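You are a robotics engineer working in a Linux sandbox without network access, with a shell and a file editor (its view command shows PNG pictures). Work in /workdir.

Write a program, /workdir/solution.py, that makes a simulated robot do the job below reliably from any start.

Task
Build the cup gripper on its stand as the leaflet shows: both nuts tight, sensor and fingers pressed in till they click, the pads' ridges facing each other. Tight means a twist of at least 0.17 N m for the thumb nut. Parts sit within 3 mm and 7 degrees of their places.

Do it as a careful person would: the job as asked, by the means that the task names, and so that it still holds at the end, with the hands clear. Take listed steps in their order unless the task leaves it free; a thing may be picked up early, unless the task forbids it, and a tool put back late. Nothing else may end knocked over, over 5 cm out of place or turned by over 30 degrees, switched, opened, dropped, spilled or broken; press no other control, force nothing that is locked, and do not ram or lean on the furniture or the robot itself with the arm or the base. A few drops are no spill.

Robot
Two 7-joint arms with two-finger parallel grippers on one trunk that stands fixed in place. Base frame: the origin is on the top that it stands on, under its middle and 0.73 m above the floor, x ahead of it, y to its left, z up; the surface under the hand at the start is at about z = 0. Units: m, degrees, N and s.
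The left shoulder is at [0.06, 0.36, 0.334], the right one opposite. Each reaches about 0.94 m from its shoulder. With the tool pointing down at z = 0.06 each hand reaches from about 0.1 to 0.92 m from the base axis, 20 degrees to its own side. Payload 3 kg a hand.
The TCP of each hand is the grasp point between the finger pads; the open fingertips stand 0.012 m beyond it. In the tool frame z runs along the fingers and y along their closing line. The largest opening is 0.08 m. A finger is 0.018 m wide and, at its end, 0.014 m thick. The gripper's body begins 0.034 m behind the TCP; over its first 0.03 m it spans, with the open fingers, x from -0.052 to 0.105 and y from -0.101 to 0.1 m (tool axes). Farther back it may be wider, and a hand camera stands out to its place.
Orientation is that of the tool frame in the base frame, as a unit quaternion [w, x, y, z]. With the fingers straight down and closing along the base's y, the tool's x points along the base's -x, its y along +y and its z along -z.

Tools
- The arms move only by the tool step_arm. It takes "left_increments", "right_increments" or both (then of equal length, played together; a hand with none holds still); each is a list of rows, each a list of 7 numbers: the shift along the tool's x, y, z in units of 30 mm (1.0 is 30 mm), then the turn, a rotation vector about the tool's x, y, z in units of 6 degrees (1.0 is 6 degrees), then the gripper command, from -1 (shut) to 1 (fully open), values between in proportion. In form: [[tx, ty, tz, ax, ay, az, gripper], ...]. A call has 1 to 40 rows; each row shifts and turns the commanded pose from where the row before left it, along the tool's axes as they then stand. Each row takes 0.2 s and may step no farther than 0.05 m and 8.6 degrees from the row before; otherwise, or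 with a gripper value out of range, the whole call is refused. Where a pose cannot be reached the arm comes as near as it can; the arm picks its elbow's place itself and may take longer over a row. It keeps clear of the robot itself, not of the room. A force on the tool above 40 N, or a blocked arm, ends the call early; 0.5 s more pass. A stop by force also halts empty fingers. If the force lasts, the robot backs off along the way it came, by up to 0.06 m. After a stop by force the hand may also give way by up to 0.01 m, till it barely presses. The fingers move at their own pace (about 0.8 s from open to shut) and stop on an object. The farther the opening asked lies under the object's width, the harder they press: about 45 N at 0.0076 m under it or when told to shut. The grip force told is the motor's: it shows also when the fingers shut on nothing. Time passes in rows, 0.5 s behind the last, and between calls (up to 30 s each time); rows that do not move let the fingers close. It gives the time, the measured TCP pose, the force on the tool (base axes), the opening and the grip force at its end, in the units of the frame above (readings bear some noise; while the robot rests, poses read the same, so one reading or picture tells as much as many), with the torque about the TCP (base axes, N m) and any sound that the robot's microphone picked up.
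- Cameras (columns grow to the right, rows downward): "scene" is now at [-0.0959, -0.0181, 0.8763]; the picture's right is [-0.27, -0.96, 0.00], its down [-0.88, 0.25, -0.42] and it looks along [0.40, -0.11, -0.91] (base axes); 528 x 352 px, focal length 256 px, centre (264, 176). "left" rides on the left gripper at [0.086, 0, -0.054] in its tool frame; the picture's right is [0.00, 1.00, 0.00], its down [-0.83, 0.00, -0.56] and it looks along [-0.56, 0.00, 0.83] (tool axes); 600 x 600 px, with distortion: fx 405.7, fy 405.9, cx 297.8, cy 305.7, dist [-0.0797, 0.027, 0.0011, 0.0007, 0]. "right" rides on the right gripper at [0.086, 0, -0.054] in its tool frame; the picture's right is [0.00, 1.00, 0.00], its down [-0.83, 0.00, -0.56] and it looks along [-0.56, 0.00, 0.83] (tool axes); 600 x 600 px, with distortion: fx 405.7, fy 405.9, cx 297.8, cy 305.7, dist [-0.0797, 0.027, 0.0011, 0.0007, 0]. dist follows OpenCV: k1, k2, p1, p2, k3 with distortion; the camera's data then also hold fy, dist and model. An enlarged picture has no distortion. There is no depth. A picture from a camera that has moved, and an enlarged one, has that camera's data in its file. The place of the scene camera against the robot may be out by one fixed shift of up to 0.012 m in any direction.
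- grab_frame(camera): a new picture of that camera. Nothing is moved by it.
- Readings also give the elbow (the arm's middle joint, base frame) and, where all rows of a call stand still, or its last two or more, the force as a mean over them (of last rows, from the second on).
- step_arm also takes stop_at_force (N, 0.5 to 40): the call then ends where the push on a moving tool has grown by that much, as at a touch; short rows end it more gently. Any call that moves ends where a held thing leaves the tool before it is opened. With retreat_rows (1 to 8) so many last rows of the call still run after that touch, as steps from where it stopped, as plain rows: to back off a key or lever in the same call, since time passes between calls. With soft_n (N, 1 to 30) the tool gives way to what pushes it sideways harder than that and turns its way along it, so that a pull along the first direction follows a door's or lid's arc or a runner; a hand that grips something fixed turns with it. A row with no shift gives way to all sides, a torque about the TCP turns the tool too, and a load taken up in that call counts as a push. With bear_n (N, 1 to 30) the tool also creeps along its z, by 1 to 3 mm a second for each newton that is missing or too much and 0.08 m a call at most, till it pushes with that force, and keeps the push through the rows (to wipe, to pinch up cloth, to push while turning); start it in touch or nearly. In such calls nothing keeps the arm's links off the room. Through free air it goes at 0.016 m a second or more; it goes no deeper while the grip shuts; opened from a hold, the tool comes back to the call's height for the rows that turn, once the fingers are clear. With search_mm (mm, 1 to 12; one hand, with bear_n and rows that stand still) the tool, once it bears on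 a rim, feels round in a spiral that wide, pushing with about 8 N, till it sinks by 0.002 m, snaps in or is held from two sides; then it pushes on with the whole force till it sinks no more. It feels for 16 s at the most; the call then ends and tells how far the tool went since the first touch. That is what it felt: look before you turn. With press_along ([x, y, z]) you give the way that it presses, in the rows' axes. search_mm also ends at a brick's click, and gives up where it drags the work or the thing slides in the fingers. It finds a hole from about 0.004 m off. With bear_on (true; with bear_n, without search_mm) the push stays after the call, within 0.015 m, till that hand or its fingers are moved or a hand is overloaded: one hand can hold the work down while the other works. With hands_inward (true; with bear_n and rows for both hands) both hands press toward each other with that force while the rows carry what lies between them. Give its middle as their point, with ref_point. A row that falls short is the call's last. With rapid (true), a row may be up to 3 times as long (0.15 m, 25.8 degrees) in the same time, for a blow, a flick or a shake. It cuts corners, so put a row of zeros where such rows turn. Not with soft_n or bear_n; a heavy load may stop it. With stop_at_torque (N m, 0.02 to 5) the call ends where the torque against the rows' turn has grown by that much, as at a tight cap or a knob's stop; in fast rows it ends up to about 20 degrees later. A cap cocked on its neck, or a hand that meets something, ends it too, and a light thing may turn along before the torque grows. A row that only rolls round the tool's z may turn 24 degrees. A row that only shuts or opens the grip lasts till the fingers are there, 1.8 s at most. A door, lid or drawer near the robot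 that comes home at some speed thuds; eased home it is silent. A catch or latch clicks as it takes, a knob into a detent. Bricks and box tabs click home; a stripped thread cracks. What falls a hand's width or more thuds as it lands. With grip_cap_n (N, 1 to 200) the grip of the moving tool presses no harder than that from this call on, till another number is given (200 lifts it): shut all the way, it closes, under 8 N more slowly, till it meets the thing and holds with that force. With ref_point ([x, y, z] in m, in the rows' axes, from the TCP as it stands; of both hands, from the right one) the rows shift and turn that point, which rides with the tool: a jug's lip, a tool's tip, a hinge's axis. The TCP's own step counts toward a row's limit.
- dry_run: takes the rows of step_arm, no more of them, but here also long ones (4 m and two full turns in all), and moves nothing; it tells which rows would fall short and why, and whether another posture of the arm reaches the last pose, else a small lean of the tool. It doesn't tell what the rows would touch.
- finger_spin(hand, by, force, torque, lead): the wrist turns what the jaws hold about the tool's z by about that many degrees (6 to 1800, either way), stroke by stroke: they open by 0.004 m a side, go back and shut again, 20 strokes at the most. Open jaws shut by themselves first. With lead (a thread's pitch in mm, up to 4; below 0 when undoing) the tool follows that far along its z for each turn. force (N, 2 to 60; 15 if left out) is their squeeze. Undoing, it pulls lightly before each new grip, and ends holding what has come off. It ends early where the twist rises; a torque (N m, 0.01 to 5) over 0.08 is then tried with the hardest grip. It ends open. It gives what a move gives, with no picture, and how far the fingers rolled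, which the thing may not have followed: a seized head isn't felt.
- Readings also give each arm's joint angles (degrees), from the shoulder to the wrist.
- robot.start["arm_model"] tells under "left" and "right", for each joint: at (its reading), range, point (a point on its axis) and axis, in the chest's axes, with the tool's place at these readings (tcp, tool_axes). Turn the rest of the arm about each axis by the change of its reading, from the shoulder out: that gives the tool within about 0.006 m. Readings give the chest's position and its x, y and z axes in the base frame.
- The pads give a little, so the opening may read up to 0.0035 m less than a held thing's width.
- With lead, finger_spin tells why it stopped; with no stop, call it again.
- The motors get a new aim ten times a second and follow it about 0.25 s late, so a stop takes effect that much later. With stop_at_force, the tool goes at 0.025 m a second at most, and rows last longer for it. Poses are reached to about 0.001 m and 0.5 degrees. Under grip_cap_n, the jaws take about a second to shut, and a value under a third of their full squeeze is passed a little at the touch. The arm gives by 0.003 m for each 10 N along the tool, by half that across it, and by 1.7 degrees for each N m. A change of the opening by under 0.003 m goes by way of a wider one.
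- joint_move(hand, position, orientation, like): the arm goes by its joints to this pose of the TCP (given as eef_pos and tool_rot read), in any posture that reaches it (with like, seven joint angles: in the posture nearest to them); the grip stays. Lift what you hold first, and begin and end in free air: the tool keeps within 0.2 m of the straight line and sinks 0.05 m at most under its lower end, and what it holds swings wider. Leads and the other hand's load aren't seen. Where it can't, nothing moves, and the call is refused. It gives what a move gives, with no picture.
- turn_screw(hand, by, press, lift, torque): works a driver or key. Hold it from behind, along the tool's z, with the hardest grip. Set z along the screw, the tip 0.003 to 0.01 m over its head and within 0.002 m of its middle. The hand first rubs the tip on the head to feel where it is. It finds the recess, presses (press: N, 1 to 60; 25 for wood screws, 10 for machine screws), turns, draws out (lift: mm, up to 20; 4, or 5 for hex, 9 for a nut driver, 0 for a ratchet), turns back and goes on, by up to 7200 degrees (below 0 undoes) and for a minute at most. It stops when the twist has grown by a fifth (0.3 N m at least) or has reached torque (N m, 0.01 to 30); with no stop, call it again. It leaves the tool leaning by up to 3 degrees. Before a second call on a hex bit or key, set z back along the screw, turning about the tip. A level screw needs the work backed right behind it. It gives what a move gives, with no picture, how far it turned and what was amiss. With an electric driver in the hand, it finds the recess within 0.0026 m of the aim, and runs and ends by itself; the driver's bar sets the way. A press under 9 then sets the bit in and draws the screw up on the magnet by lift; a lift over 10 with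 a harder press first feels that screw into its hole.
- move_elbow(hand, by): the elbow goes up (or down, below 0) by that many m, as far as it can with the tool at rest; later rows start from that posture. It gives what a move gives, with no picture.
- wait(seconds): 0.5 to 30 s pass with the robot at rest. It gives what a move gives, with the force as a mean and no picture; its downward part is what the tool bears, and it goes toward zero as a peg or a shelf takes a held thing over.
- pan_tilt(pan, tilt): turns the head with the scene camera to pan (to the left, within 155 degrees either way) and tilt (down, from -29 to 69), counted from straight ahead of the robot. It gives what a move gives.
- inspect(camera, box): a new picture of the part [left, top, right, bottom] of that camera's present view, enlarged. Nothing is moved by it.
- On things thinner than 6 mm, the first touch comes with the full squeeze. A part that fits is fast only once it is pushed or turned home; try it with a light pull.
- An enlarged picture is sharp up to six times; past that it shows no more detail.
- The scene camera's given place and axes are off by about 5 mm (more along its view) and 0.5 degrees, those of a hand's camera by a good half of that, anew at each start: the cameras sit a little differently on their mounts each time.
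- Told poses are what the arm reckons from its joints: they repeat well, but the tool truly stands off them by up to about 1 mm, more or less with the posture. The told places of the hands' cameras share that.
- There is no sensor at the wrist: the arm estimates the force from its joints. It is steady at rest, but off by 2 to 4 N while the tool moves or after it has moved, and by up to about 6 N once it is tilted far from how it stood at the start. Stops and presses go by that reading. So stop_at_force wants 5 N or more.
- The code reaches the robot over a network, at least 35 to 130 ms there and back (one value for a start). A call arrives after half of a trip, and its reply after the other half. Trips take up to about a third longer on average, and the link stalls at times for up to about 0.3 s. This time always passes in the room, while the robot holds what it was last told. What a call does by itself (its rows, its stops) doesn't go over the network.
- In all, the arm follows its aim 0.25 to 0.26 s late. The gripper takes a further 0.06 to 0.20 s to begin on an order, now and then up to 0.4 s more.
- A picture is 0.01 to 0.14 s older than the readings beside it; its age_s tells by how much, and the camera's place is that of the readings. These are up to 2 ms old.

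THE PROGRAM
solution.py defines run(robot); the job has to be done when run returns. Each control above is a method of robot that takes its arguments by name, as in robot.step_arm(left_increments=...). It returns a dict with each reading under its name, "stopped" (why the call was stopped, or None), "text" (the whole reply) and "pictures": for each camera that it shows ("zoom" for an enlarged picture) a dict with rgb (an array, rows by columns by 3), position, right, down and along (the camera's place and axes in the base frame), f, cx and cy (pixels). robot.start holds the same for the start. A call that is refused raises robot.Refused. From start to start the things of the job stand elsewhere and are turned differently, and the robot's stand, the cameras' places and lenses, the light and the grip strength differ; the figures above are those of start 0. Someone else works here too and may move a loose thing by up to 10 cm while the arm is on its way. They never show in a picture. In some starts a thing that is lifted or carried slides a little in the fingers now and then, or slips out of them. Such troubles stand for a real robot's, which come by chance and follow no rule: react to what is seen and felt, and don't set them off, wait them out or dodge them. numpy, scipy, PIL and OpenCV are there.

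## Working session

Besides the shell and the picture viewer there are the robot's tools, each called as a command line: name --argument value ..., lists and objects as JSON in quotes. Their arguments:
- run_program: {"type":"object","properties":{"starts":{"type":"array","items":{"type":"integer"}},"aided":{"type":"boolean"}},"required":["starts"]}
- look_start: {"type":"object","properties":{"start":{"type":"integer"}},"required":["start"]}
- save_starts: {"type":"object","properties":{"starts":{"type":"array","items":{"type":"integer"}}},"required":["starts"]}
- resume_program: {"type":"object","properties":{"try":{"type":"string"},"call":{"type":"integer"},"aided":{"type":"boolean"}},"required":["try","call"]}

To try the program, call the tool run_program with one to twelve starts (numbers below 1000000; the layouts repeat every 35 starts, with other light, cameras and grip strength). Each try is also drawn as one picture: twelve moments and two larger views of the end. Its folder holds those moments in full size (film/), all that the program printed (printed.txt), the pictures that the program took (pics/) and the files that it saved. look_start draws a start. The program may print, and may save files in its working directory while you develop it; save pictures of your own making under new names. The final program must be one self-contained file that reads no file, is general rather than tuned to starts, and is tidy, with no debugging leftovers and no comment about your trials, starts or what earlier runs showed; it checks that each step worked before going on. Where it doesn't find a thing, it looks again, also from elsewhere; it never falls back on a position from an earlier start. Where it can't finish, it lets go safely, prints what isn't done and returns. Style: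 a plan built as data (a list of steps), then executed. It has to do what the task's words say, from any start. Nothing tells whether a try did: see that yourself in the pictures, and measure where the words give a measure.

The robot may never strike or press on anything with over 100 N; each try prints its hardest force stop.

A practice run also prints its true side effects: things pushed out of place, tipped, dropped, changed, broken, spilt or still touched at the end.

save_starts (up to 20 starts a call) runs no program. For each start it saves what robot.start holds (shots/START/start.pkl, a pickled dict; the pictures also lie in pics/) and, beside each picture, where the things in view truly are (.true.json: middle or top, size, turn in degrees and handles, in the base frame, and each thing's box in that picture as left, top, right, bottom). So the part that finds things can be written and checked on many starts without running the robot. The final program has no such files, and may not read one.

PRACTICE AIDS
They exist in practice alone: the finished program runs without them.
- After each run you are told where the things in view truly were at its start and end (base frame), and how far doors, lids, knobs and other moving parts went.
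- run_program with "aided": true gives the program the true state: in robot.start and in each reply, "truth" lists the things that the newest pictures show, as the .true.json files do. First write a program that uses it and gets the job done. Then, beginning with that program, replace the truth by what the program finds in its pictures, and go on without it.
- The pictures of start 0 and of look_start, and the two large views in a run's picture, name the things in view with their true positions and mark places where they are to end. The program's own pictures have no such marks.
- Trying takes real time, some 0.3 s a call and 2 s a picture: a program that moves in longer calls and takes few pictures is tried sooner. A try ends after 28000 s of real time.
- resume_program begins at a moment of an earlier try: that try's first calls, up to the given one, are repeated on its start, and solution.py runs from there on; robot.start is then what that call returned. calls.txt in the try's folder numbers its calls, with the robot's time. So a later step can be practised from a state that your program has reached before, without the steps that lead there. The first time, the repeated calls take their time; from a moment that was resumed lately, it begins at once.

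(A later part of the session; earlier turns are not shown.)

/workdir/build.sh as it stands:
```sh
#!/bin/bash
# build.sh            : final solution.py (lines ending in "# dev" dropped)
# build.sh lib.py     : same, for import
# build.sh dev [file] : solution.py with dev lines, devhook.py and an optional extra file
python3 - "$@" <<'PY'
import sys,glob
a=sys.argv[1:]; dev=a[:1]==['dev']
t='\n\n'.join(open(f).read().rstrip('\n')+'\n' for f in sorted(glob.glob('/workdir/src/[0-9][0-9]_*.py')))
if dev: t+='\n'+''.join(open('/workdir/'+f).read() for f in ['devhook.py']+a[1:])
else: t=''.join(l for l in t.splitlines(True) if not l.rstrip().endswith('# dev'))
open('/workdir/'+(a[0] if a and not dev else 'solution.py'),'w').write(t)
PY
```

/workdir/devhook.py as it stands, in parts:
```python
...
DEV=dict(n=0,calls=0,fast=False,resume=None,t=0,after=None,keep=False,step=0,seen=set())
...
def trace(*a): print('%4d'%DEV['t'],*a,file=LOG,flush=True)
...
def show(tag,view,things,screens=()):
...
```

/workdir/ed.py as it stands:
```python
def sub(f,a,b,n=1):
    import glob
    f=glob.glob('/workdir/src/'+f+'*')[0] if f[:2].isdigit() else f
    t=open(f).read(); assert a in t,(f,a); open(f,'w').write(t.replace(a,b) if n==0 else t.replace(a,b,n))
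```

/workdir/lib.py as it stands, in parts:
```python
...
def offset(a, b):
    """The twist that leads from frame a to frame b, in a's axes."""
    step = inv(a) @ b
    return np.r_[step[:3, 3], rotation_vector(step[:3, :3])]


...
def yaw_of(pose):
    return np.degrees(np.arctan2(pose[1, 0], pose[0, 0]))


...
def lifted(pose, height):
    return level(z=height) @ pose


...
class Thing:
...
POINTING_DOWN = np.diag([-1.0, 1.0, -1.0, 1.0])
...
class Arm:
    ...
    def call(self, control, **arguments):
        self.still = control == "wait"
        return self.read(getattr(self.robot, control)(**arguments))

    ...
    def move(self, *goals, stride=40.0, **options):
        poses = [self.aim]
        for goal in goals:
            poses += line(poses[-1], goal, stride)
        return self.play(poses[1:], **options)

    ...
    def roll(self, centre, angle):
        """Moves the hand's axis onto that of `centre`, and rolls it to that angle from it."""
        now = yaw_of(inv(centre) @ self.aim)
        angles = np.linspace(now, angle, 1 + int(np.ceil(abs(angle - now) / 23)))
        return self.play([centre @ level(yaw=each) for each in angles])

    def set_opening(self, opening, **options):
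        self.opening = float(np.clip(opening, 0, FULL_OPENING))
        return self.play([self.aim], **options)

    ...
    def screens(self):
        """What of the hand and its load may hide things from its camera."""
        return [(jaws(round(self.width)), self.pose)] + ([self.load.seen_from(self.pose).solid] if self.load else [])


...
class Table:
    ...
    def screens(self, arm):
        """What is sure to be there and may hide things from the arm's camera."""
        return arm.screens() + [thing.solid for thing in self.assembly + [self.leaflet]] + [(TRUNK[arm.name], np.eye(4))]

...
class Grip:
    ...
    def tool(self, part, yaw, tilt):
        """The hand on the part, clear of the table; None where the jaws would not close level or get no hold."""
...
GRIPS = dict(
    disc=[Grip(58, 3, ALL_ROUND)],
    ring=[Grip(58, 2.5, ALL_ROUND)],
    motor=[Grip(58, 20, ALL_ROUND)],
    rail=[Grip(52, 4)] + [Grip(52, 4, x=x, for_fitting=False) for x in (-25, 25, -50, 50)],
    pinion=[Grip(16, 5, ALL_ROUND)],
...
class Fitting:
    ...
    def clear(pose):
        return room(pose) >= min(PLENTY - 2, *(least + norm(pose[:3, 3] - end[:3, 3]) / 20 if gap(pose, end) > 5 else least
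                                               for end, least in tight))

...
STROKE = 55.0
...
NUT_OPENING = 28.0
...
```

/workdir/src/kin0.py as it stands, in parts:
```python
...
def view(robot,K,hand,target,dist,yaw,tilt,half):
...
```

```bash
cd /workdir && grep -v '  # ' runs/026_start26/log.txt | grep -v "  load\|   miss\|entered\|twist\|checkpoint lowered\|aim stand" | cut -c1-165 | awk '/dry/{d++; next} {print}' | head -110
```

```text
   9    EXTRA grab_frame {'taken': ''}
  45 cal left 5 [-1.33 -0.    6.77  0.25  0.13  0.19  1.04 -2.54  0.67  0.   -0.06 -0.02] 65.5
 147 cal right 5 [ 1.82 -0.56 -0.77 -0.22 -0.07 -0.   -1.12  1.39  0.28 -0.03  0.01 -0.08] 16.1
 234 leaflet [628.62  15.8 ] [ 0.85  0.38 -0.9   0.   -0.63  0.  ]
 234 found pad(200,-350,152|0.81) notebook(609,467,101|0.61) slide(394,-115,164|0.64) rail(355,165,74|0.70) finger(367,-314,101|0.64) holder(357,-252,100|0.43) motor
 234 == checkpoint disc call 103
 234 grasp left disc(395,391,43|0.49) [395 391 15 yaw 88 tilt 0] 0 72.0 16
 273   took 0.88 12 [-0.05 -0.1   0.38  0.  ] shut [ 0.13  0.07 -0.05] w 57.1 held [-0.24 -0.13 -0.27  0.12 -0.23  0.06] bias [ 0.08  0.11 -0.09  0.23  0.02 -0.04] 0
 276   fitting [ 0.  0. 28.  0.] 39.0 78
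 293    stop left stopped in row 3 (left hand): the held thing left the tool; the commanded pose is now the measured one [-0.77  0.5  -0.3  -0.2  -0.11  0.18]
 293 SETBACK the disc met something above its seat
 295 == checkpoint disc call 128
 329 grasp left disc(181,37,75|0.58) [181 37 15 yaw -14 tilt 0] 0 72.0 16
 359   took 0.45 12 [-0.11 -0.02  0.19 -0.16] shut [ 1.49 -1.38  2.92] w 57.8 held [ 1.47 -1.77  0.65 -0.02  0.23  2.86] bias [ 0.05  0.09  0.14 -0.34  0.   -0.08] 0
 363   fitting [  0.   0.  28. 180.] 40.0 80
 381    stop left stopped in row 3 (left hand): the force on the tool changed by as much as was asked; the commanded pose now li [  1.65   1.51 -42.51  -0.87  -0.2  
 381   lowered [ 1.15 -1.38 82.83] [ 1.6 -3.7 -1.2]
 381 SETBACK not lowered
 383   fitting [ 0.  0. 28.  0.] 40.0 81
 399    stop left stopped in row 1 (left hand): the force on the tool changed by as much as was asked; the commanded pose now li [-0.38 -0.57 -2.58 -0.65 -0.14 -0.43
 399 SETBACK not lowered
 400   fitting [  0.   0.  28. 180.] 49.0 99
 416    stop left stopped in row 4 (left hand): the force on the tool changed by as much as was asked; the commanded pose now li [ 1.04  0.77 -9.1  -0.52  0.49  0.45
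 416   lowered [ 0.98 -0.67 91.11] [0.8 0.4 0.2]
 423    EXTRA step_arm {'the left tool went since the first touch': [0.0018, -0.0003, -0.0443]}
 423    bore 10 [  1.4  -0.2 -44.3] [ 1.9 -0.8 -0.5] 
 423   searched [ 2.38 -0.87 46.81] [ 1.9 -0.8 -0.5]
 429   seat [-0.14 -0.26 -0.12 -0.23  0.   -1.1 ] 0.95 stand [-0.17 -0.49  0.29  0.01 -0.05  0.01]
 429 == checkpoint ring call 211
 429 grasp left ring(451,265,163|0.61) [451 265 14 yaw -151 tilt 0] 0 72.0 5
 454   took 0.92 12 [-0.02  0.11 -0.13  0.02] shut [-0.9   0.54 -0.02] w 56.9 held [ 0.03  0.12 -0.78 -0.26 -0.02 -0.08] bias [-0.2  -0.2   0.22 -0.2   0.03  0.09] 0
 457   fitting [ 0.  0. 40.  0.] 27.0 54
 474   lowered [ 0.18  0.33 26.94] [ 1.  -0.3 -0.6]
 481   seat [ 0.69 -0.13  0.3   0.04  0.    0.32] 0.94 stand [-0.31 -0.04  0.14  0.03  0.01  0.06]
 481 == checkpoint motor call 245
 481 grasp right motor(197,234,56|0.66) [198 234 33 yaw 176 tilt -12] 0 72.0 17
 524   took 0.99 12 [-0.02 -0.1   0.14 -0.04] shut [-0.06  0.07  0.05] w 57.6 held [-0.03 -0.2   0.11 -0.26  0.06 -0.21] bias [ 0.08 -0.17  0.1  -0.2  -0.11 -0.1 ] 0
 527   fitting [ 0.  0. 50.  0.] 0.0 13
 544   lowered [-0.48  0.36  0.6 ] [-1.4 -0.5 -2.1]
 550   seat [-0.    0.46 -0.35 -0.08  0.11  0.18] 0.94 stand [-0.11 -0.07  0.04  0.02  0.   -0.06]
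 550 == checkpoint rail call 283
 550 grasp right rail(352,164,74|0.59) [352 164 15 yaw 74 tilt 0] 0 66.0 3
 577   took 0.76 12 [-0.02 -0.14  0.31  0.02] shut [ 0.03  0.08 -0.01] w 51.9 held [-0.2  -0.11  0.48  0.12  0.34  0.21] bias [ 0.08 -0.    0.08  0.04 -0.2  -0.04] 0
 580   fitting [ 0.  0. 80.  0.] 0.0 0
 594   lowered [-0.42  0.13 -0.23] [ 0.2 -0.5  0.4]
 601   seat [ 0.16  0.54 -0.52  0.03 -0.19  0.16] 0.49 stand [-0.19  0.1  -0.    0.02 -0.01  0.01]
 601 == checkpoint pinion call 316
 601 grasp right pinion(250,417,6|0.49) [251 416 18 yaw 141 tilt -12] 0 30.0 17
 601 grasp right pinion(250,417,6|0.49) [251 416 18 yaw -38 tilt 12] 0 30.0 24
 601 grasp right pinion(250,417,6|0.49) [251 417 18 yaw 156 tilt -12] 0 30.0 27
 601 grasp right pinion(250,417,6|0.49) [251 416 19 yaw -38 tilt 24] 0 30.0 30
 634   took 1.32 12 [-0.01  0.03 -0.34  0.03] shut [-0.56  0.13  5.03] w 14.7 held [-0.32  0.41 -0.72 -0.   -0.05  4.91] bias [-0.16  0.23  0.43  0.61  0.44  0.06] 0
 639   put pinion(290,240,17|1.00)
 654 == checkpoint pinion call 366
 654 grasp right pinion(290,240,17|1.00) [290 240 16 yaw -27 tilt 0] 0 30.0 3
 672   took 1.34 12 [ 0.2  -0.08 -0.4  -0.03] shut [0.05 0.18 0.13] w 14.7 held [-0.34  0.36 -0.78  0.04 -0.16  0.11] bias [ 0.02 -0.01  0.06 -0.46 -0.46  0.03] 0.83
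 675   fitting [ 0.  0. 88. 45.] 6.0 12
 689   lowered [0.76 0.66 9.18] [-1.6 -5.6  9.1]
 696    EXTRA step_arm {'the right tool went since the first touch': [0.0009, -0.0015, -0.0039]}
 696    bore 10 [ 1.36 -1.04 -1.02] [-1.4  0.5  2.2] 
 696   searched [ 1.36 -1.04  5.28] [-1.4  0.5  2.2]
 704   seat [-0.56 -0.05  0.06 -0.06  0.03  0.  ] 0.72 stand [ 0.17 -0.03  0.06  0.04  0.03  0.07]
 704 == checkpoint slide call 400
 704 grasp right slide(391,-114,163|0.50) [392 -114 27 yaw -16 tilt 24] 0 43.0 77
 724   took 0.75 12 [ 0.05  0.29 -0.01 -0.05] shut [-1.   -0.86  0.02] w 37.9 held [-0.35 -0.32 -0.55  0.03  0.15 -0.02] bias [ 0.12  0.02  0.3  -0.01  0.32 -0.03] 0
 727   fitting [ 50.   0.  88. 180.] 0.0 24
 745   lowered [ 0.6   0.08 -0.08] [-0.6 -1.3  0.3]
 752   seat [-0.22 -0.02  0.36 -0.05  0.05 -0.02] 0.63 stand [ 0.05 -0.09  0.12  0.04  0.02 -0.03]
 752 == checkpoint slide call 433
 752 grasp right slide(195,-68,97|0.62) [195 -68 22 yaw 7 tilt 0] 0 38.0 19
 771 SETBACK the slide is not between the fingers
 774 == checkpoint slide call 444
 774 grasp left slide(197,-67,97|0.58) [197 -67 23 yaw 7 tilt 0] 0 38.0 3
 817 grasp left slide(96,-84,91|0.59) [97 -84 25 yaw 1 tilt 24] 0 38.0 38
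 838   took 0.65 12 [-0.01  0.24  0.51 -0.12] shut [-0.91  0.05 -0.18] w 23.2 held [-0.01  0.46 -0.1  -0.02 -0.22 -0.32] bias [ 0.05  0.02  0.1  -1.21  0.03  0.06] 0
 842   put slide(214,179,62|1.00)
 857 == checkpoint slide call 502
 857 grasp right slide(214,179,62|1.00) [214 179 24 yaw 62 tilt 0] 0 52.0 9
 888   took 0.76 12 [0.   0.07 0.02 0.05] shut [-0.26 -0.48  0.05] w 38.1 held [-0.52 -0.05 -0.51 -0.2   0.12 -0.04] bias [ 0.08  0.   -0.12 -0.04 -0.13 -0.  ] 0.58
 891   fitting [-50.   0.  88.   0.] 0.0 3
 904   lowered [0.43 0.54 1.17] [ 1.2 -0.1  2.1]
 911   seat [ 0.01 -0.04  0.99 -0.02 -0.2  -0.15] 0.49 stand [ 0.04 -0.03  0.17  0.09 -0.05 -0.01]
 911 == checkpoint stop call 538
 911 grasp left stop(529,311,117|0.65) [529 311 24 yaw -62 tilt 0] 0 34.0 3
 936   took 0.97 12 [0.38 0.01 0.5  0.17] shut [-0.38 -0.12 -0.26] w 19.5 held [ 0.54 -0.07 -0.07 -0.04 -0.16 -0.22] bias [ 0.24 -0.01  0.12  0.03 -0.17 -0.01] 0.82
 939   fitting [-72.   0.  88.   0.] 0.0 0
 954   lowered [-0.08 -0.06  0.9 ] [2.  1.2 2.6]
 961   seat [-0.59  0.2   0.76  0.01  0.    0.04] 0.68 stand [ 0.19 -0.31 -0.01  0.04 -0.    0.08]
 961 == checkpoint stop call 573
 961 grasp left stop(104,237,171|0.61) [107 237 22 yaw -8 tilt 50] 0 34.0 76
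 974    stop left time: 974.4
left_eef_pos: [0.1265, 0.2338, 0.0382]
left_tool_rot: [-0.423, 0.064, 0.904, 0.027]
left_contact_f [ -0.8    0.04 -18.88   0.22   0.13   0.21]
 974 SETBACK the fingers met something on the way to the stop
 976 == checkpoint stop call 581
 976 grasp right stop(104,236,-7|0.81) [107 236 28 yaw -7 tilt 56] 0 34.0 69
1001    stop right time: 1001.4
left_eef_pos: [0.2709, 0.7225, 0.3812]
left_tool_rot: [0.002, -0.498, 0.867, 0.001]
left_contact_ [  0.16   0.25 -13.85  -0.28   0.07  -0.01]
1001 SETBACK the fingers met something on the way to the stop
1003 == checkpoint stop call 592
1003 grasp left stop(105,236,172|0.84) [105 234 20 yaw -82 tilt 45] 15 31.246399628681203 83
1036   took 0.91 12 [-0.14  0.23  0.3  -0.02] shut [-0.13  1.03 17.47] w 11.2 held [-1.62  5.88 -4.31 -0.16  0.32 17.74] bias [-0.03  0.15  0.15  0.67  0.11 -0.05] 0
1041   put stop(200,180,129|1.00)
1055    stop left stopped in row 7 (left hand): the force on the tool changed by as much as was asked; the commanded pose now li [ 1.23 -0.39 -1.15 -0.34 -0.18  0.1 
1059 == checkpoint stop call 623
1059 grasp right stop(200,180,129|1.00) [200 180 24 yaw 129 tilt 0] 0 34.0 3
1089   took 0.85 12 [ 0.06  0.08 -0.15  0.06] shut [0.56 0.64 2.59] w 19.5 held [ 0.52  0.09  0.02 -0.01 -0.26  2.16] bias [ 0.3  -0.01 -0.11  0.13 -0.48 -0.09] 0.82
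```

```bash
cd /workdir
python3 - <<'E'
from ed import sub
sub('70','''        show("round", view, self.table.loose + [self.table.leaflet], arm.screens())  # dev
''','''        show("round", view, self.table.loose + [self.table.leaflet], arm.screens())  # dev
        view.cache.clear()
''')
E
cat > x.py <<'E'
def exp(b):
    arm=b.active; seat=b.S['seat']
    centre=GRIPS["nut"][0].tool(Thing("nut",seat),yaw_of(inv(seat)@arm.aim@POINTING_DOWN),0)
    def nut():
        r=arm.robot.inspect(camera=arm.name,box=[200,200,400,400])
        return [(np.round(np.array(t['centre'])*1000,1).tolist(),t['yaw'],{k:v for k,v in t.items() if k not in('centre','yaw','name','box','size','tilt','foot_top_z')}) for t in r['truth'] if t['name']=='thumb nut' and t['centre'][2]>.1]
    def sweep_(tag,grip,n=10,sense=1):
        arm.set_opening(NUT_OPENING); arm.roll(centre,-sense*STROKE)
        if grip: arm.set_opening(0)
        T=[];E=[];F=[]
        for a in np.linspace(-STROKE,STROKE,n+1)[1:]*sense:
            arm.roll(lifted(centre,-1),a); T.append(arm.torque[2]); E.append(offset(arm.aim,arm.pose)[5]); F.append(arm.force)
        trace(tag,'T %.2f'%np.mean(T),np.array(T),'lag %.2f'%np.mean(E),'F',np.mean(F,0),'grip',arm.reply[arm.name+'_gripper_force'],round(arm.width,1),nut())
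    trace(arm.text); trace(nut())
    arm.roll(arm.aim,STROKE)
    for i in range(2): sweep_('run',1)
    sweep_('open',0); sweep_('open',0); sweep_('openback',0,10,-1)
    for i in range(10): sweep_('run',1,1)
    for i in range(6): sweep_('run',1)
    sweep_('open',0)
    arm.set_opening(NUT_OPENING); arm.roll(centre,0)
    for tq in (.2,.3):
        arm.call('finger_spin',hand=arm.name,by=90,force=60,torque=tq,lead=1); trace(arm.text[:500],arm.reply.get('stopped'),nut()); arm.aim=arm.pose
    arm.set_opening(NUT_OPENING); arm.move(centre)
    sweep_('undo',1,22,-1)
    raise SystemExit
DEV.update(fast=True,resume=('026_start5',582),after=exp)
E
./build.sh dev x.py; ./build.sh lib.py
```

```text
(no output)
```

resume_program --try "026_start5" --call 582 --aided true

```text
start 5: the program ran to its end; ended at 1326 s after 250 calls; force stops 0; side effects: grip nut is still touched; picture: runs/027_start5/film.png
truly, at the start (base frame, m): adapter disc middle [0.494, 0.351, 0.006], turned -41.0 degrees; light ring middle [0.211, 0.285, 0.005], turned -7.0 degrees; motor block middle [0.407, 0.484, 0.024], turned -3.0 degrees; rail housing middle [0.336, 0.335, 0.009], turned 67.0 degrees; cover plate middle [0.53, 0.457, 0.005], turned -17.0 degrees; pinion middle [0.441, 0.181, 0.005], turned 36.0 degrees; toothed slide middle [0.413, -0.261, 0.011], turned 166.0 degrees; end stop middle [0.509, 0.526, 0.011], turned -103.0 degrees; cup pad middle [0.323, -0.12, 0.017], turned -150.0 degrees; toothed slide middle [0.159, -0.145, 0.011], turned 146.0 degrees; cup pad middle [0.229, 0.105, 0.017], turned -49.0 degrees; thumb nut middle [0.253, 0.182, 0.008], turned 176.0 degrees; gripper finger middle [0.503, -0.003, 0.048], turned -126.0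 degrees; thumb nut middle [0.427, 0.106, 0.008], turned 1.0 degrees; gripper finger middle [0.43, -0.104, 0.048], turned -126.0 degrees; cup sensor middle [0.53, -0.266, 0.016], turned 98.0 degrees
truly, at the end (base frame, m): adapter disc middle [0.36, 0.151, 0.034], turned -90.0 degrees; light ring middle [0.36, 0.149, 0.045], turned 89.0 degrees; motor block middle [0.36, 0.15, 0.074], turned -90.0 degrees; rail housing middle [0.36, 0.15, 0.089], turned -90.0 degrees; cover plate middle [0.361, 0.15, 0.104], turned -90.0 degrees; pinion middle [0.36, 0.15, 0.093], turned -67.0 degrees; end stop middle [0.36, 0.077, 0.099], turned -89.0 degrees; cup pad middle [0.323, -0.12, 0.017], turned -150.0 degrees; toothed slide middle [0.359, 0.134, 0.099], turned -89.0 degrees; cup pad middle [0.229, 0.105, 0.017], turned -49.0 degrees; thumb nut middle [0.253, 0.182, 0.008], turned 176.0 degrees; gripper finger middle [0.503, -0.003, 0.048], turned -126.0 degrees; thumb nut middle [0.36, 0.13, 0.117], turned -109.0 degrees; gripper finger middle [0.43, -0.104, 0.048], turned -126.0 degrees; parts holder middle [0.467, -0.053, 0.012], turned -126.0 degrees; leaflet middle [0.679, 0.159, 0.133], turned -83.0 degrees
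```

```bash
cd /workdir; grep -v '  # ' runs/027_start5/log.txt | cut -c1-330 | head -70
```

```text
   0 time: 1047.9
left_eef_pos: [0.36, 0.13, 0.1307]
left_tool_rot: [-0.004, 0.705, 0.71, 0.002]
left_contact_force: [-1.3, 2.8, -0.3]
left_mean force: [-1.31, 2.76, -0.28]
left_ft_torque: [-0.2, -0.17, -0.04]
left_width: 0.022
left_gripper_force: 34.5
left_joint angles: [6.8, -4.9, 32.1, 160.0, 5.5, 24.6, -55.9]
left_elbow: [0.097, 0.311, 0.6551]
right_eef_pos: [0.2629, -0.7233, 0.3798]
right_tool_rot: [0.002, 0.501, 0.866, 0.001]
right_contact_force: [-1.6, 0.3, 0.8]
right_mean force: [-1.72, 0.34, 0.56]
right_ft_torque: [-0.01, -0.33, 0.19]
right_width: 0.0243
right_gripper_force: 0.0
right_joint angles: [-154.4, 71.3, 122.2, 131.8, -54.3, 99.0, 46.0]
right_elbow: [-0.167, -0.546, 0.477]
chest position: [-0.0001, -0.0001, 0.3341]
chest axes: [[1.0, 0.0, 0.0], [0.0, 1.0, 0.0], [0.0, 0.0, 1.0]]
head pan, tilt: [0.0, 65.0]
   0 [([360.0, 130.0, 121.0], 2.0, {})]
1062 run T -0.04 [ 0.01  0.01 -0.12 -0.1  -0.06  0.02  0.   -0.02 -0.08 -0.04] lag 0.02 F [-3.23  2.26  3.08] grip 34.0 22.0 [([360.0, 130.0, 120.0], -163.0, {})]
1077 run T -0.06 [-0.13 -0.07 -0.09 -0.12 -0.11  0.02 -0.05 -0.05  0.03 -0.02] lag 0.03 F [-4.38  2.71  3.11] grip 34.0 22.0 [([360.0, 130.0, 120.0], 86.0, {})]
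1090 open T 0.00 [-0.08 -0.01 -0.01  0.    0.08  0.04 -0.1   0.01  0.05  0.04] lag 0.29 F [-0.54  2.28 -1.14] grip 0.1 28.1 [([360.0, 130.0, 120.0], 86.0, {})]
1102 open T -0.02 [ 0.02  0.08  0.04 -0.02 -0.06  0.01 -0.15 -0.06 -0.1   0.  ] lag 0.24 F [-0.3   2.58 -1.04] grip 0.1 28.1 [([360.0, 130.0, 120.0], 86.0, {})]
1114 openback T -0.07 [-0.02  0.01 -0.04 -0.13 -0.05 -0.13 -0.07 -0.06 -0.06 -0.11] lag -0.17 F [-0.69  2.63 -0.89] grip 0.1 28.1 [([360.0, 130.0, 120.0], 86.0, {})]
1118 run T -0.05 [-0.05] lag 0.13 F [-6.   3.3  3. ] grip 34.3 22.0 [([360.0, 130.0, 120.0], -24.0, {})]
1124 run T -0.04 [-0.04] lag -0.12 F [-3.9  3.   4.7] grip 34.1 22.0 [([360.0, 130.0, 120.0], -134.0, {})]
1130 run T 0.00 [0.] lag 0.13 F [-4.8  4.6  1.9] grip 33.9 22.0 [([360.0, 130.0, 119.0], 116.0, {})]
1136 run T -0.02 [-0.02] lag 0.13 F [-3.9  4.2  2.2] grip 33.8 21.7 [([360.0, 130.0, 119.0], 2.0, {})]
1143 run T -0.10 [-0.1] lag 0.24 F [-4.8  2.3  3.6] grip 33.9 21.3 [([360.0, 130.0, 119.0], -109.0, {})]
1149 run T 0.01 [0.01] lag 0.24 F [-4.8  4.1  3.6] grip 33.9 21.7 [([360.0, 130.0, 118.0], 142.0, {})]
1155 run T -0.09 [-0.09] lag 0.38 F [-5.4  4.4  3.2] grip 33.8 21.3 [([360.0, 130.0, 118.0], 34.0, {})]
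1161 run T -0.06 [-0.06] lag 0.24 F [-5.9  3.   3. ] grip 33.7 21.3 [([360.0, 130.0, 118.0], -74.0, {})]
1167 run T -0.02 [-0.02] lag 0.02 F [-4.4 -0.8 -1.2] grip 34.3 21.3 [([360.0, 130.0, 117.0], 178.0, {})]
1173 run T -0.01 [-0.01] lag 0.13 F [-5.5  3.3  2. ] grip 34.3 21.3 [([360.0, 130.0, 117.0], 71.0, {})]
1188 run T -0.01 [-0.03  0.    0.06 -0.05 -0.09 -0.04  0.05 -0.04  0.05  0.01] lag 0.09 F [-3.54  2.68  2.28] grip 34.1 21.3 [([360.0, 130.0, 117.0], -37.0, {})]
1202 run T -0.06 [-0.04 -0.09 -0.09 -0.11 -0.06 -0.07 -0.1  -0.01 -0.07  0.  ] lag 0.20 F [-3.9   2.44  2.49] grip 33.9 21.3 [([360.0, 130.0, 117.0], -146.0, {})]
1217 run T 0.09 [ 0.03  0.08  0.08  0.21  0.03  0.19  0.21 -0.01 -0.17  0.21] lag -0.16 F [-3.01  2.75  1.81] grip 33.9 21.7 [([360.0, 130.0, 116.0], 149.0, {})]
1231 run T 0.11 [ 0.19 -0.02  0.1   0.24  0.01 -0.17  0.3   0.15  0.04  0.25] lag -0.12 F [-2.52  3.41  0.21] grip 34.3 21.3 [([360.0, 130.0, 116.0], 147.0, {})]
1244 run T 0.09 [ 0.08  0.15  0.03  0.19  0.1  -0.19  0.22  0.1  -0.06  0.25] lag -0.11 F [-3.    2.3   0.23] grip 33.7 21.3 [([360.0, 130.0, 116.0], 146.0, {})]
1258 run T 0.10 [ 0.2   0.03 -0.06  0.13  0.   -0.06  0.24  0.18  0.09  0.2 ] lag -0.18 F [-2.01  2.7   0.08] grip 34.1 21.3 [([360.0, 130.0, 116.0], 145.0, {})]
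1271 open T -0.02 [-0.12 -0.02  0.01  0.12 -0.02 -0.01 -0.02 -0.04 -0.12 -0.01] lag 0.27 F [-0.5   2.55 -0.97] grip 0.0 28.1 [([360.0, 130.0, 116.0], 145.0, {})]
1286    EXTRA finger_spin {'fingers rolled': 16.0, 'strokes': 2}
1286 time: 1286.9
left_eef_pos: [0.36, 0.1301, 0.1257]
left_tool_rot: [0.001, 0.804, 0.595, -0.001]
left_contact_force: [-0.4, 2.5, 0.8]
left_mean force: [-0.58, 2.38, 0.46]
left_ft_torque: [-0.23, -0.15, 0.02]
left_width: 0.0353
left_gripper_force: 0.0
left_joint angles: [21.3, -3.4, 16.7, 160.3, 2.7, 23.0, -71.5]
left_elbow: [0.1072, 0.316, 0.6541]
right_eef_pos: [0.2628, -0.7234, 0.3798]
right_tool_rot: [0.002, 0.501, 0.866, 0.001]
right_contact_force: [-0.9, 0.1, -0.3]
right_mean force: [-0.92, - the twist at the wrist rose to the torque asked for [([360.0, 130.0, 116.0], 145.0, {})]
1299    EXTRA finger_spin {'fingers rolled': 1.0, 'strokes': 2}
1299 time: 1299.4
left_eef_pos: [0.36, 0.1301, 0.1256]
left_tool_rot: [0.001, 0.817, 0.577, -0.001]
left_contact_force: [-1.1, 2.8, -0.8]
left_mean force: [-1.08, 2.8, -1.03]
left_ft_torque: [-0.37, -0.19, -0.02]
left_width: 0.0346
left_gripper_force: 0.1
left_joint angles: [21.5, -3.4, 16.5, 160.3, 2.8, 22.9, -74.0]
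```

```bash
cd /workdir && wc -l src/* && cat x.py && grep -v '  #' runs/027_start5/log.txt | tail -60 | cut -c1-260
```

```text
   16 src/00_head.py
  266 src/10_geometry.py
   61 src/20_parts.py
  143 src/30_vision.py
  251 src/35_detect.py
  259 src/40_arm.py
   39 src/50_room.py
   72 src/55_table.py
  198 src/60_planning.py
  143 src/70_survey.py
  434 src/75_builder.py
   82 src/80_plan.py
   44 src/kin0.py
 2008 total
def exp(b):
    arm=b.active; seat=b.S['seat']
    centre=GRIPS["nut"][0].tool(Thing("nut",seat),yaw_of(inv(seat)@arm.aim@POINTING_DOWN),0)
    def nut():
        r=arm.robot.inspect(camera=arm.name,box=[200,200,400,400])
        return [(np.round(np.array(t['centre'])*1000,1).tolist(),t['yaw'],{k:v for k,v in t.items() if k not in('centre','yaw','name','box','size','tilt','foot_top_z')}) for t in r['truth'] if t['name']=='thumb nut' and t['centre'][2]>.1]
    def sweep_(tag,grip,n=10,sense=1):
        arm.set_opening(NUT_OPENING); arm.roll(centre,-sense*STROKE)
        if grip: arm.set_opening(0)
        T=[];E=[];F=[]
        for a in np.linspace(-STROKE,STROKE,n+1)[1:]*sense:
            arm.roll(lifted(centre,-1),a); T.append(arm.torque[2]); E.append(offset(arm.aim,arm.pose)[5]); F.append(arm.force)
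        trace(tag,'T %.2f'%np.mean(T),np.array(T),'lag %.2f'%np.mean(E),'F',np.mean(F,0),'grip',arm.reply[arm.name+'_gripper_force'],round(arm.width,1),nut())
    trace(arm.text); trace(nut())
    arm.roll(arm.aim,STROKE)
    for i in range(2): sweep_('run',1)
    sweep_('open',0); sweep_('open',0); sweep_('openback',0,10,-1)
    for i in range(10): sweep_('run',1,1)
    for i in range(6): sweep_('run',1)
    sweep_('open',0)
    arm.set_opening(NUT_OPENING); arm.roll(centre,0)
    for tq in (.2,.3):
        arm.call('finger_spin',hand=arm.name,by=90,force=60,torque=tq,lead=1); trace(arm.text[:500],arm.reply.get('stopped'),nut()); arm.aim=arm.pose
    arm.set_opening(NUT_OPENING); arm.move(centre)
    sweep_('undo',1,22,-1)
    raise SystemExit
DEV.update(fast=True,resume=('026_start5',582),after=exp)
right_joint angles: [-154.4, 71.3, 122.2, 131.8, -54.3, 99.0, 46.0]
right_elbow: [-0.167, -0.546, 0.477]
chest position: [-0.0001, -0.0001, 0.3341]
chest axes: [[1.0, 0.0, 0.0], [0.0, 1.0, 0.0], [0.0, 0.0, 1.0]]
head pan, tilt: [0.0, 65.0]
   0 [([360.0, 130.0, 121.0], 2.0, {})]
1062 run T -0.04 [ 0.01  0.01 -0.12 -0.1  -0.06  0.02  0.   -0.02 -0.08 -0.04] lag 0.02 F [-3.23  2.26  3.08] grip 34.0 22.0 [([360.0, 130.0, 120.0], -163.0, {})]
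1077 run T -0.06 [-0.13 -0.07 -0.09 -0.12 -0.11  0.02 -0.05 -0.05  0.03 -0.02] lag 0.03 F [-4.38  2.71  3.11] grip 34.0 22.0 [([360.0, 130.0, 120.0], 86.0, {})]
1090 open T 0.00 [-0.08 -0.01 -0.01  0.    0.08  0.04 -0.1   0.01  0.05  0.04] lag 0.29 F [-0.54  2.28 -1.14] grip 0.1 28.1 [([360.0, 130.0, 120.0], 86.0, {})]
1102 open T -0.02 [ 0.02  0.08  0.04 -0.02 -0.06  0.01 -0.15 -0.06 -0.1   0.  ] lag 0.24 F [-0.3   2.58 -1.04] grip 0.1 28.1 [([360.0, 130.0, 120.0], 86.0, {})]
1114 openback T -0.07 [-0.02  0.01 -0.04 -0.13 -0.05 -0.13 -0.07 -0.06 -0.06 -0.11] lag -0.17 F [-0.69  2.63 -0.89] grip 0.1 28.1 [([360.0, 130.0, 120.0], 86.0, {})]
1118 run T -0.05 [-0.05] lag 0.13 F [-6.   3.3  3. ] grip 34.3 22.0 [([360.0, 130.0, 120.0], -24.0, {})]
1124 run T -0.04 [-0.04] lag -0.12 F [-3.9  3.   4.7] grip 34.1 22.0 [([360.0, 130.0, 120.0], -134.0, {})]
1130 run T 0.00 [0.] lag 0.13 F [-4.8  4.6  1.9] grip 33.9 22.0 [([360.0, 130.0, 119.0], 116.0, {})]
1136 run T -0.02 [-0.02] lag 0.13 F [-3.9  4.2  2.2] grip 33.8 21.7 [([360.0, 130.0, 119.0], 2.0, {})]
1143 run T -0.10 [-0.1] lag 0.24 F [-4.8  2.3  3.6] grip 33.9 21.3 [([360.0, 130.0, 119.0], -109.0, {})]
1149 run T 0.01 [0.01] lag 0.24 F [-4.8  4.1  3.6] grip 33.9 21.7 [([360.0, 130.0, 118.0], 142.0, {})]
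1155 run T -0.09 [-0.09] lag 0.38 F [-5.4  4.4  3.2] grip 33.8 21.3 [([360.0, 130.0, 118.0], 34.0, {})]
1161 run T -0.06 [-0.06] lag 0.24 F [-5.9  3.   3. ] grip 33.7 21.3 [([360.0, 130.0, 118.0], -74.0, {})]
1167 run T -0.02 [-0.02] lag 0.02 F [-4.4 -0.8 -1.2] grip 34.3 21.3 [([360.0, 130.0, 117.0], 178.0, {})]
1173 run T -0.01 [-0.01] lag 0.13 F [-5.5  3.3  2. ] grip 34.3 21.3 [([360.0, 130.0, 117.0], 71.0, {})]
1188 run T -0.01 [-0.03  0.    0.06 -0.05 -0.09 -0.04  0.05 -0.04  0.05  0.01] lag 0.09 F [-3.54  2.68  2.28] grip 34.1 21.3 [([360.0, 130.0, 117.0], -37.0, {})]
1202 run T -0.06 [-0.04 -0.09 -0.09 -0.11 -0.06 -0.07 -0.1  -0.01 -0.07  0.  ] lag 0.20 F [-3.9   2.44  2.49] grip 33.9 21.3 [([360.0, 130.0, 117.0], -146.0, {})]
1217 run T 0.09 [ 0.03  0.08  0.08  0.21  0.03  0.19  0.21 -0.01 -0.17  0.21] lag -0.16 F [-3.01  2.75  1.81] grip 33.9 21.7 [([360.0, 130.0, 116.0], 149.0, {})]
1231 run T 0.11 [ 0.19 -0.02  0.1   0.24  0.01 -0.17  0.3   0.15  0.04  0.25] lag -0.12 F [-2.52  3.41  0.21] grip 34.3 21.3 [([360.0, 130.0, 116.0], 147.0, {})]
1244 run T 0.09 [ 0.08  0.15  0.03  0.19  0.1  -0.19  0.22  0.1  -0.06  0.25] lag -0.11 F [-3.    2.3   0.23] grip 33.7 21.3 [([360.0, 130.0, 116.0], 146.0, {})]
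1258 run T 0.10 [ 0.2   0.03 -0.06  0.13  0.   -0.06  0.24  0.18  0.09  0.2 ] lag -0.18 F [-2.01  2.7   0.08] grip 34.1 21.3 [([360.0, 130.0, 116.0], 145.0, {})]
1271 open T -0.02 [-0.12 -0.02  0.01  0.12 -0.02 -0.01 -0.02 -0.04 -0.12 -0.01] lag 0.27 F [-0.5   2.55 -0.97] grip 0.0 28.1 [([360.0, 130.0, 116.0], 145.0, {})]
1286    EXTRA finger_spin {'fingers rolled': 16.0, 'strokes': 2}
1286 time: 1286.9
left_eef_pos: [0.36, 0.1301, 0.1257]
left_tool_rot: [0.001, 0.804, 0.595, -0.001]
left_contact_force: [-0.4, 2.5, 0.8]
left_mean force: [-0.58, 2.38, 0.46]
left_ft_torque: [-0.23, -0.15, 0.02]
left_width: 0.0353
left_gripper_force: 0.0
left_joint angles: [21.3, -3.4, 16.7, 160.3, 2.7, 23.0, -71.5]
left_elbow: [0.1072, 0.316, 0.6541]
right_eef_pos: [0.2628, -0.7234, 0.3798]
right_tool_rot: [0.002, 0.501, 0.866, 0.001]
right_contact_force: [-0.9, 0.1, -0.3]
right_mean force: [-0.92, - the twist at the wrist rose to the torque asked for [([360.0, 130.0, 116.0], 145.0, {})]
1299    EXTRA finger_spin {'fingers rolled': 1.0, 'strokes': 2}
1299 time: 1299.4
left_eef_pos: [0.36, 0.1301, 0.1256]
left_tool_rot: [0.001, 0.817, 0.577, -0.001]
left_contact_force: [-1.1, 2.8, -0.8]
left_mean force: [-1.08, 2.8, -1.03]
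left_ft_torque: [-0.37, -0.19, -0.02]
left_width: 0.0346
left_gripper_force: 0.1
left_joint angles: [21.5, -3.4, 16.5, 160.3, 2.8, 22.9, -74.0]
left_elbow: [0.1072, 0.316, 0.6541]
right_eef_pos: [0.2628, -0.7234, 0.3798]
right_tool_rot: [0.002, 0.501, 0.866, 0.001]
right_contact_force: [-1.5, -0.4, -0.6]
right_mean force: [-1.69 the twist at the wrist rose to the torque asked for [([360.0, 130.0, 116.0], 145.0, {})]
1326 undo T -0.10 [-0.26 -0.37 -0.34 -0.3  -0.13 -0.18 -0.17 -0.13 -0.12  0.03  0.02 -0.01 -0.07 -0.16 -0.01  0.08  0.07  0.04 -0.02 -0.04 -0.06 -0.04] lag 0.25 F [-1.18  3.43  2.69] grip 33.6 21.3 [([360.0, 130.0, 117.0], -109.0, {})]
1326 end 832
```

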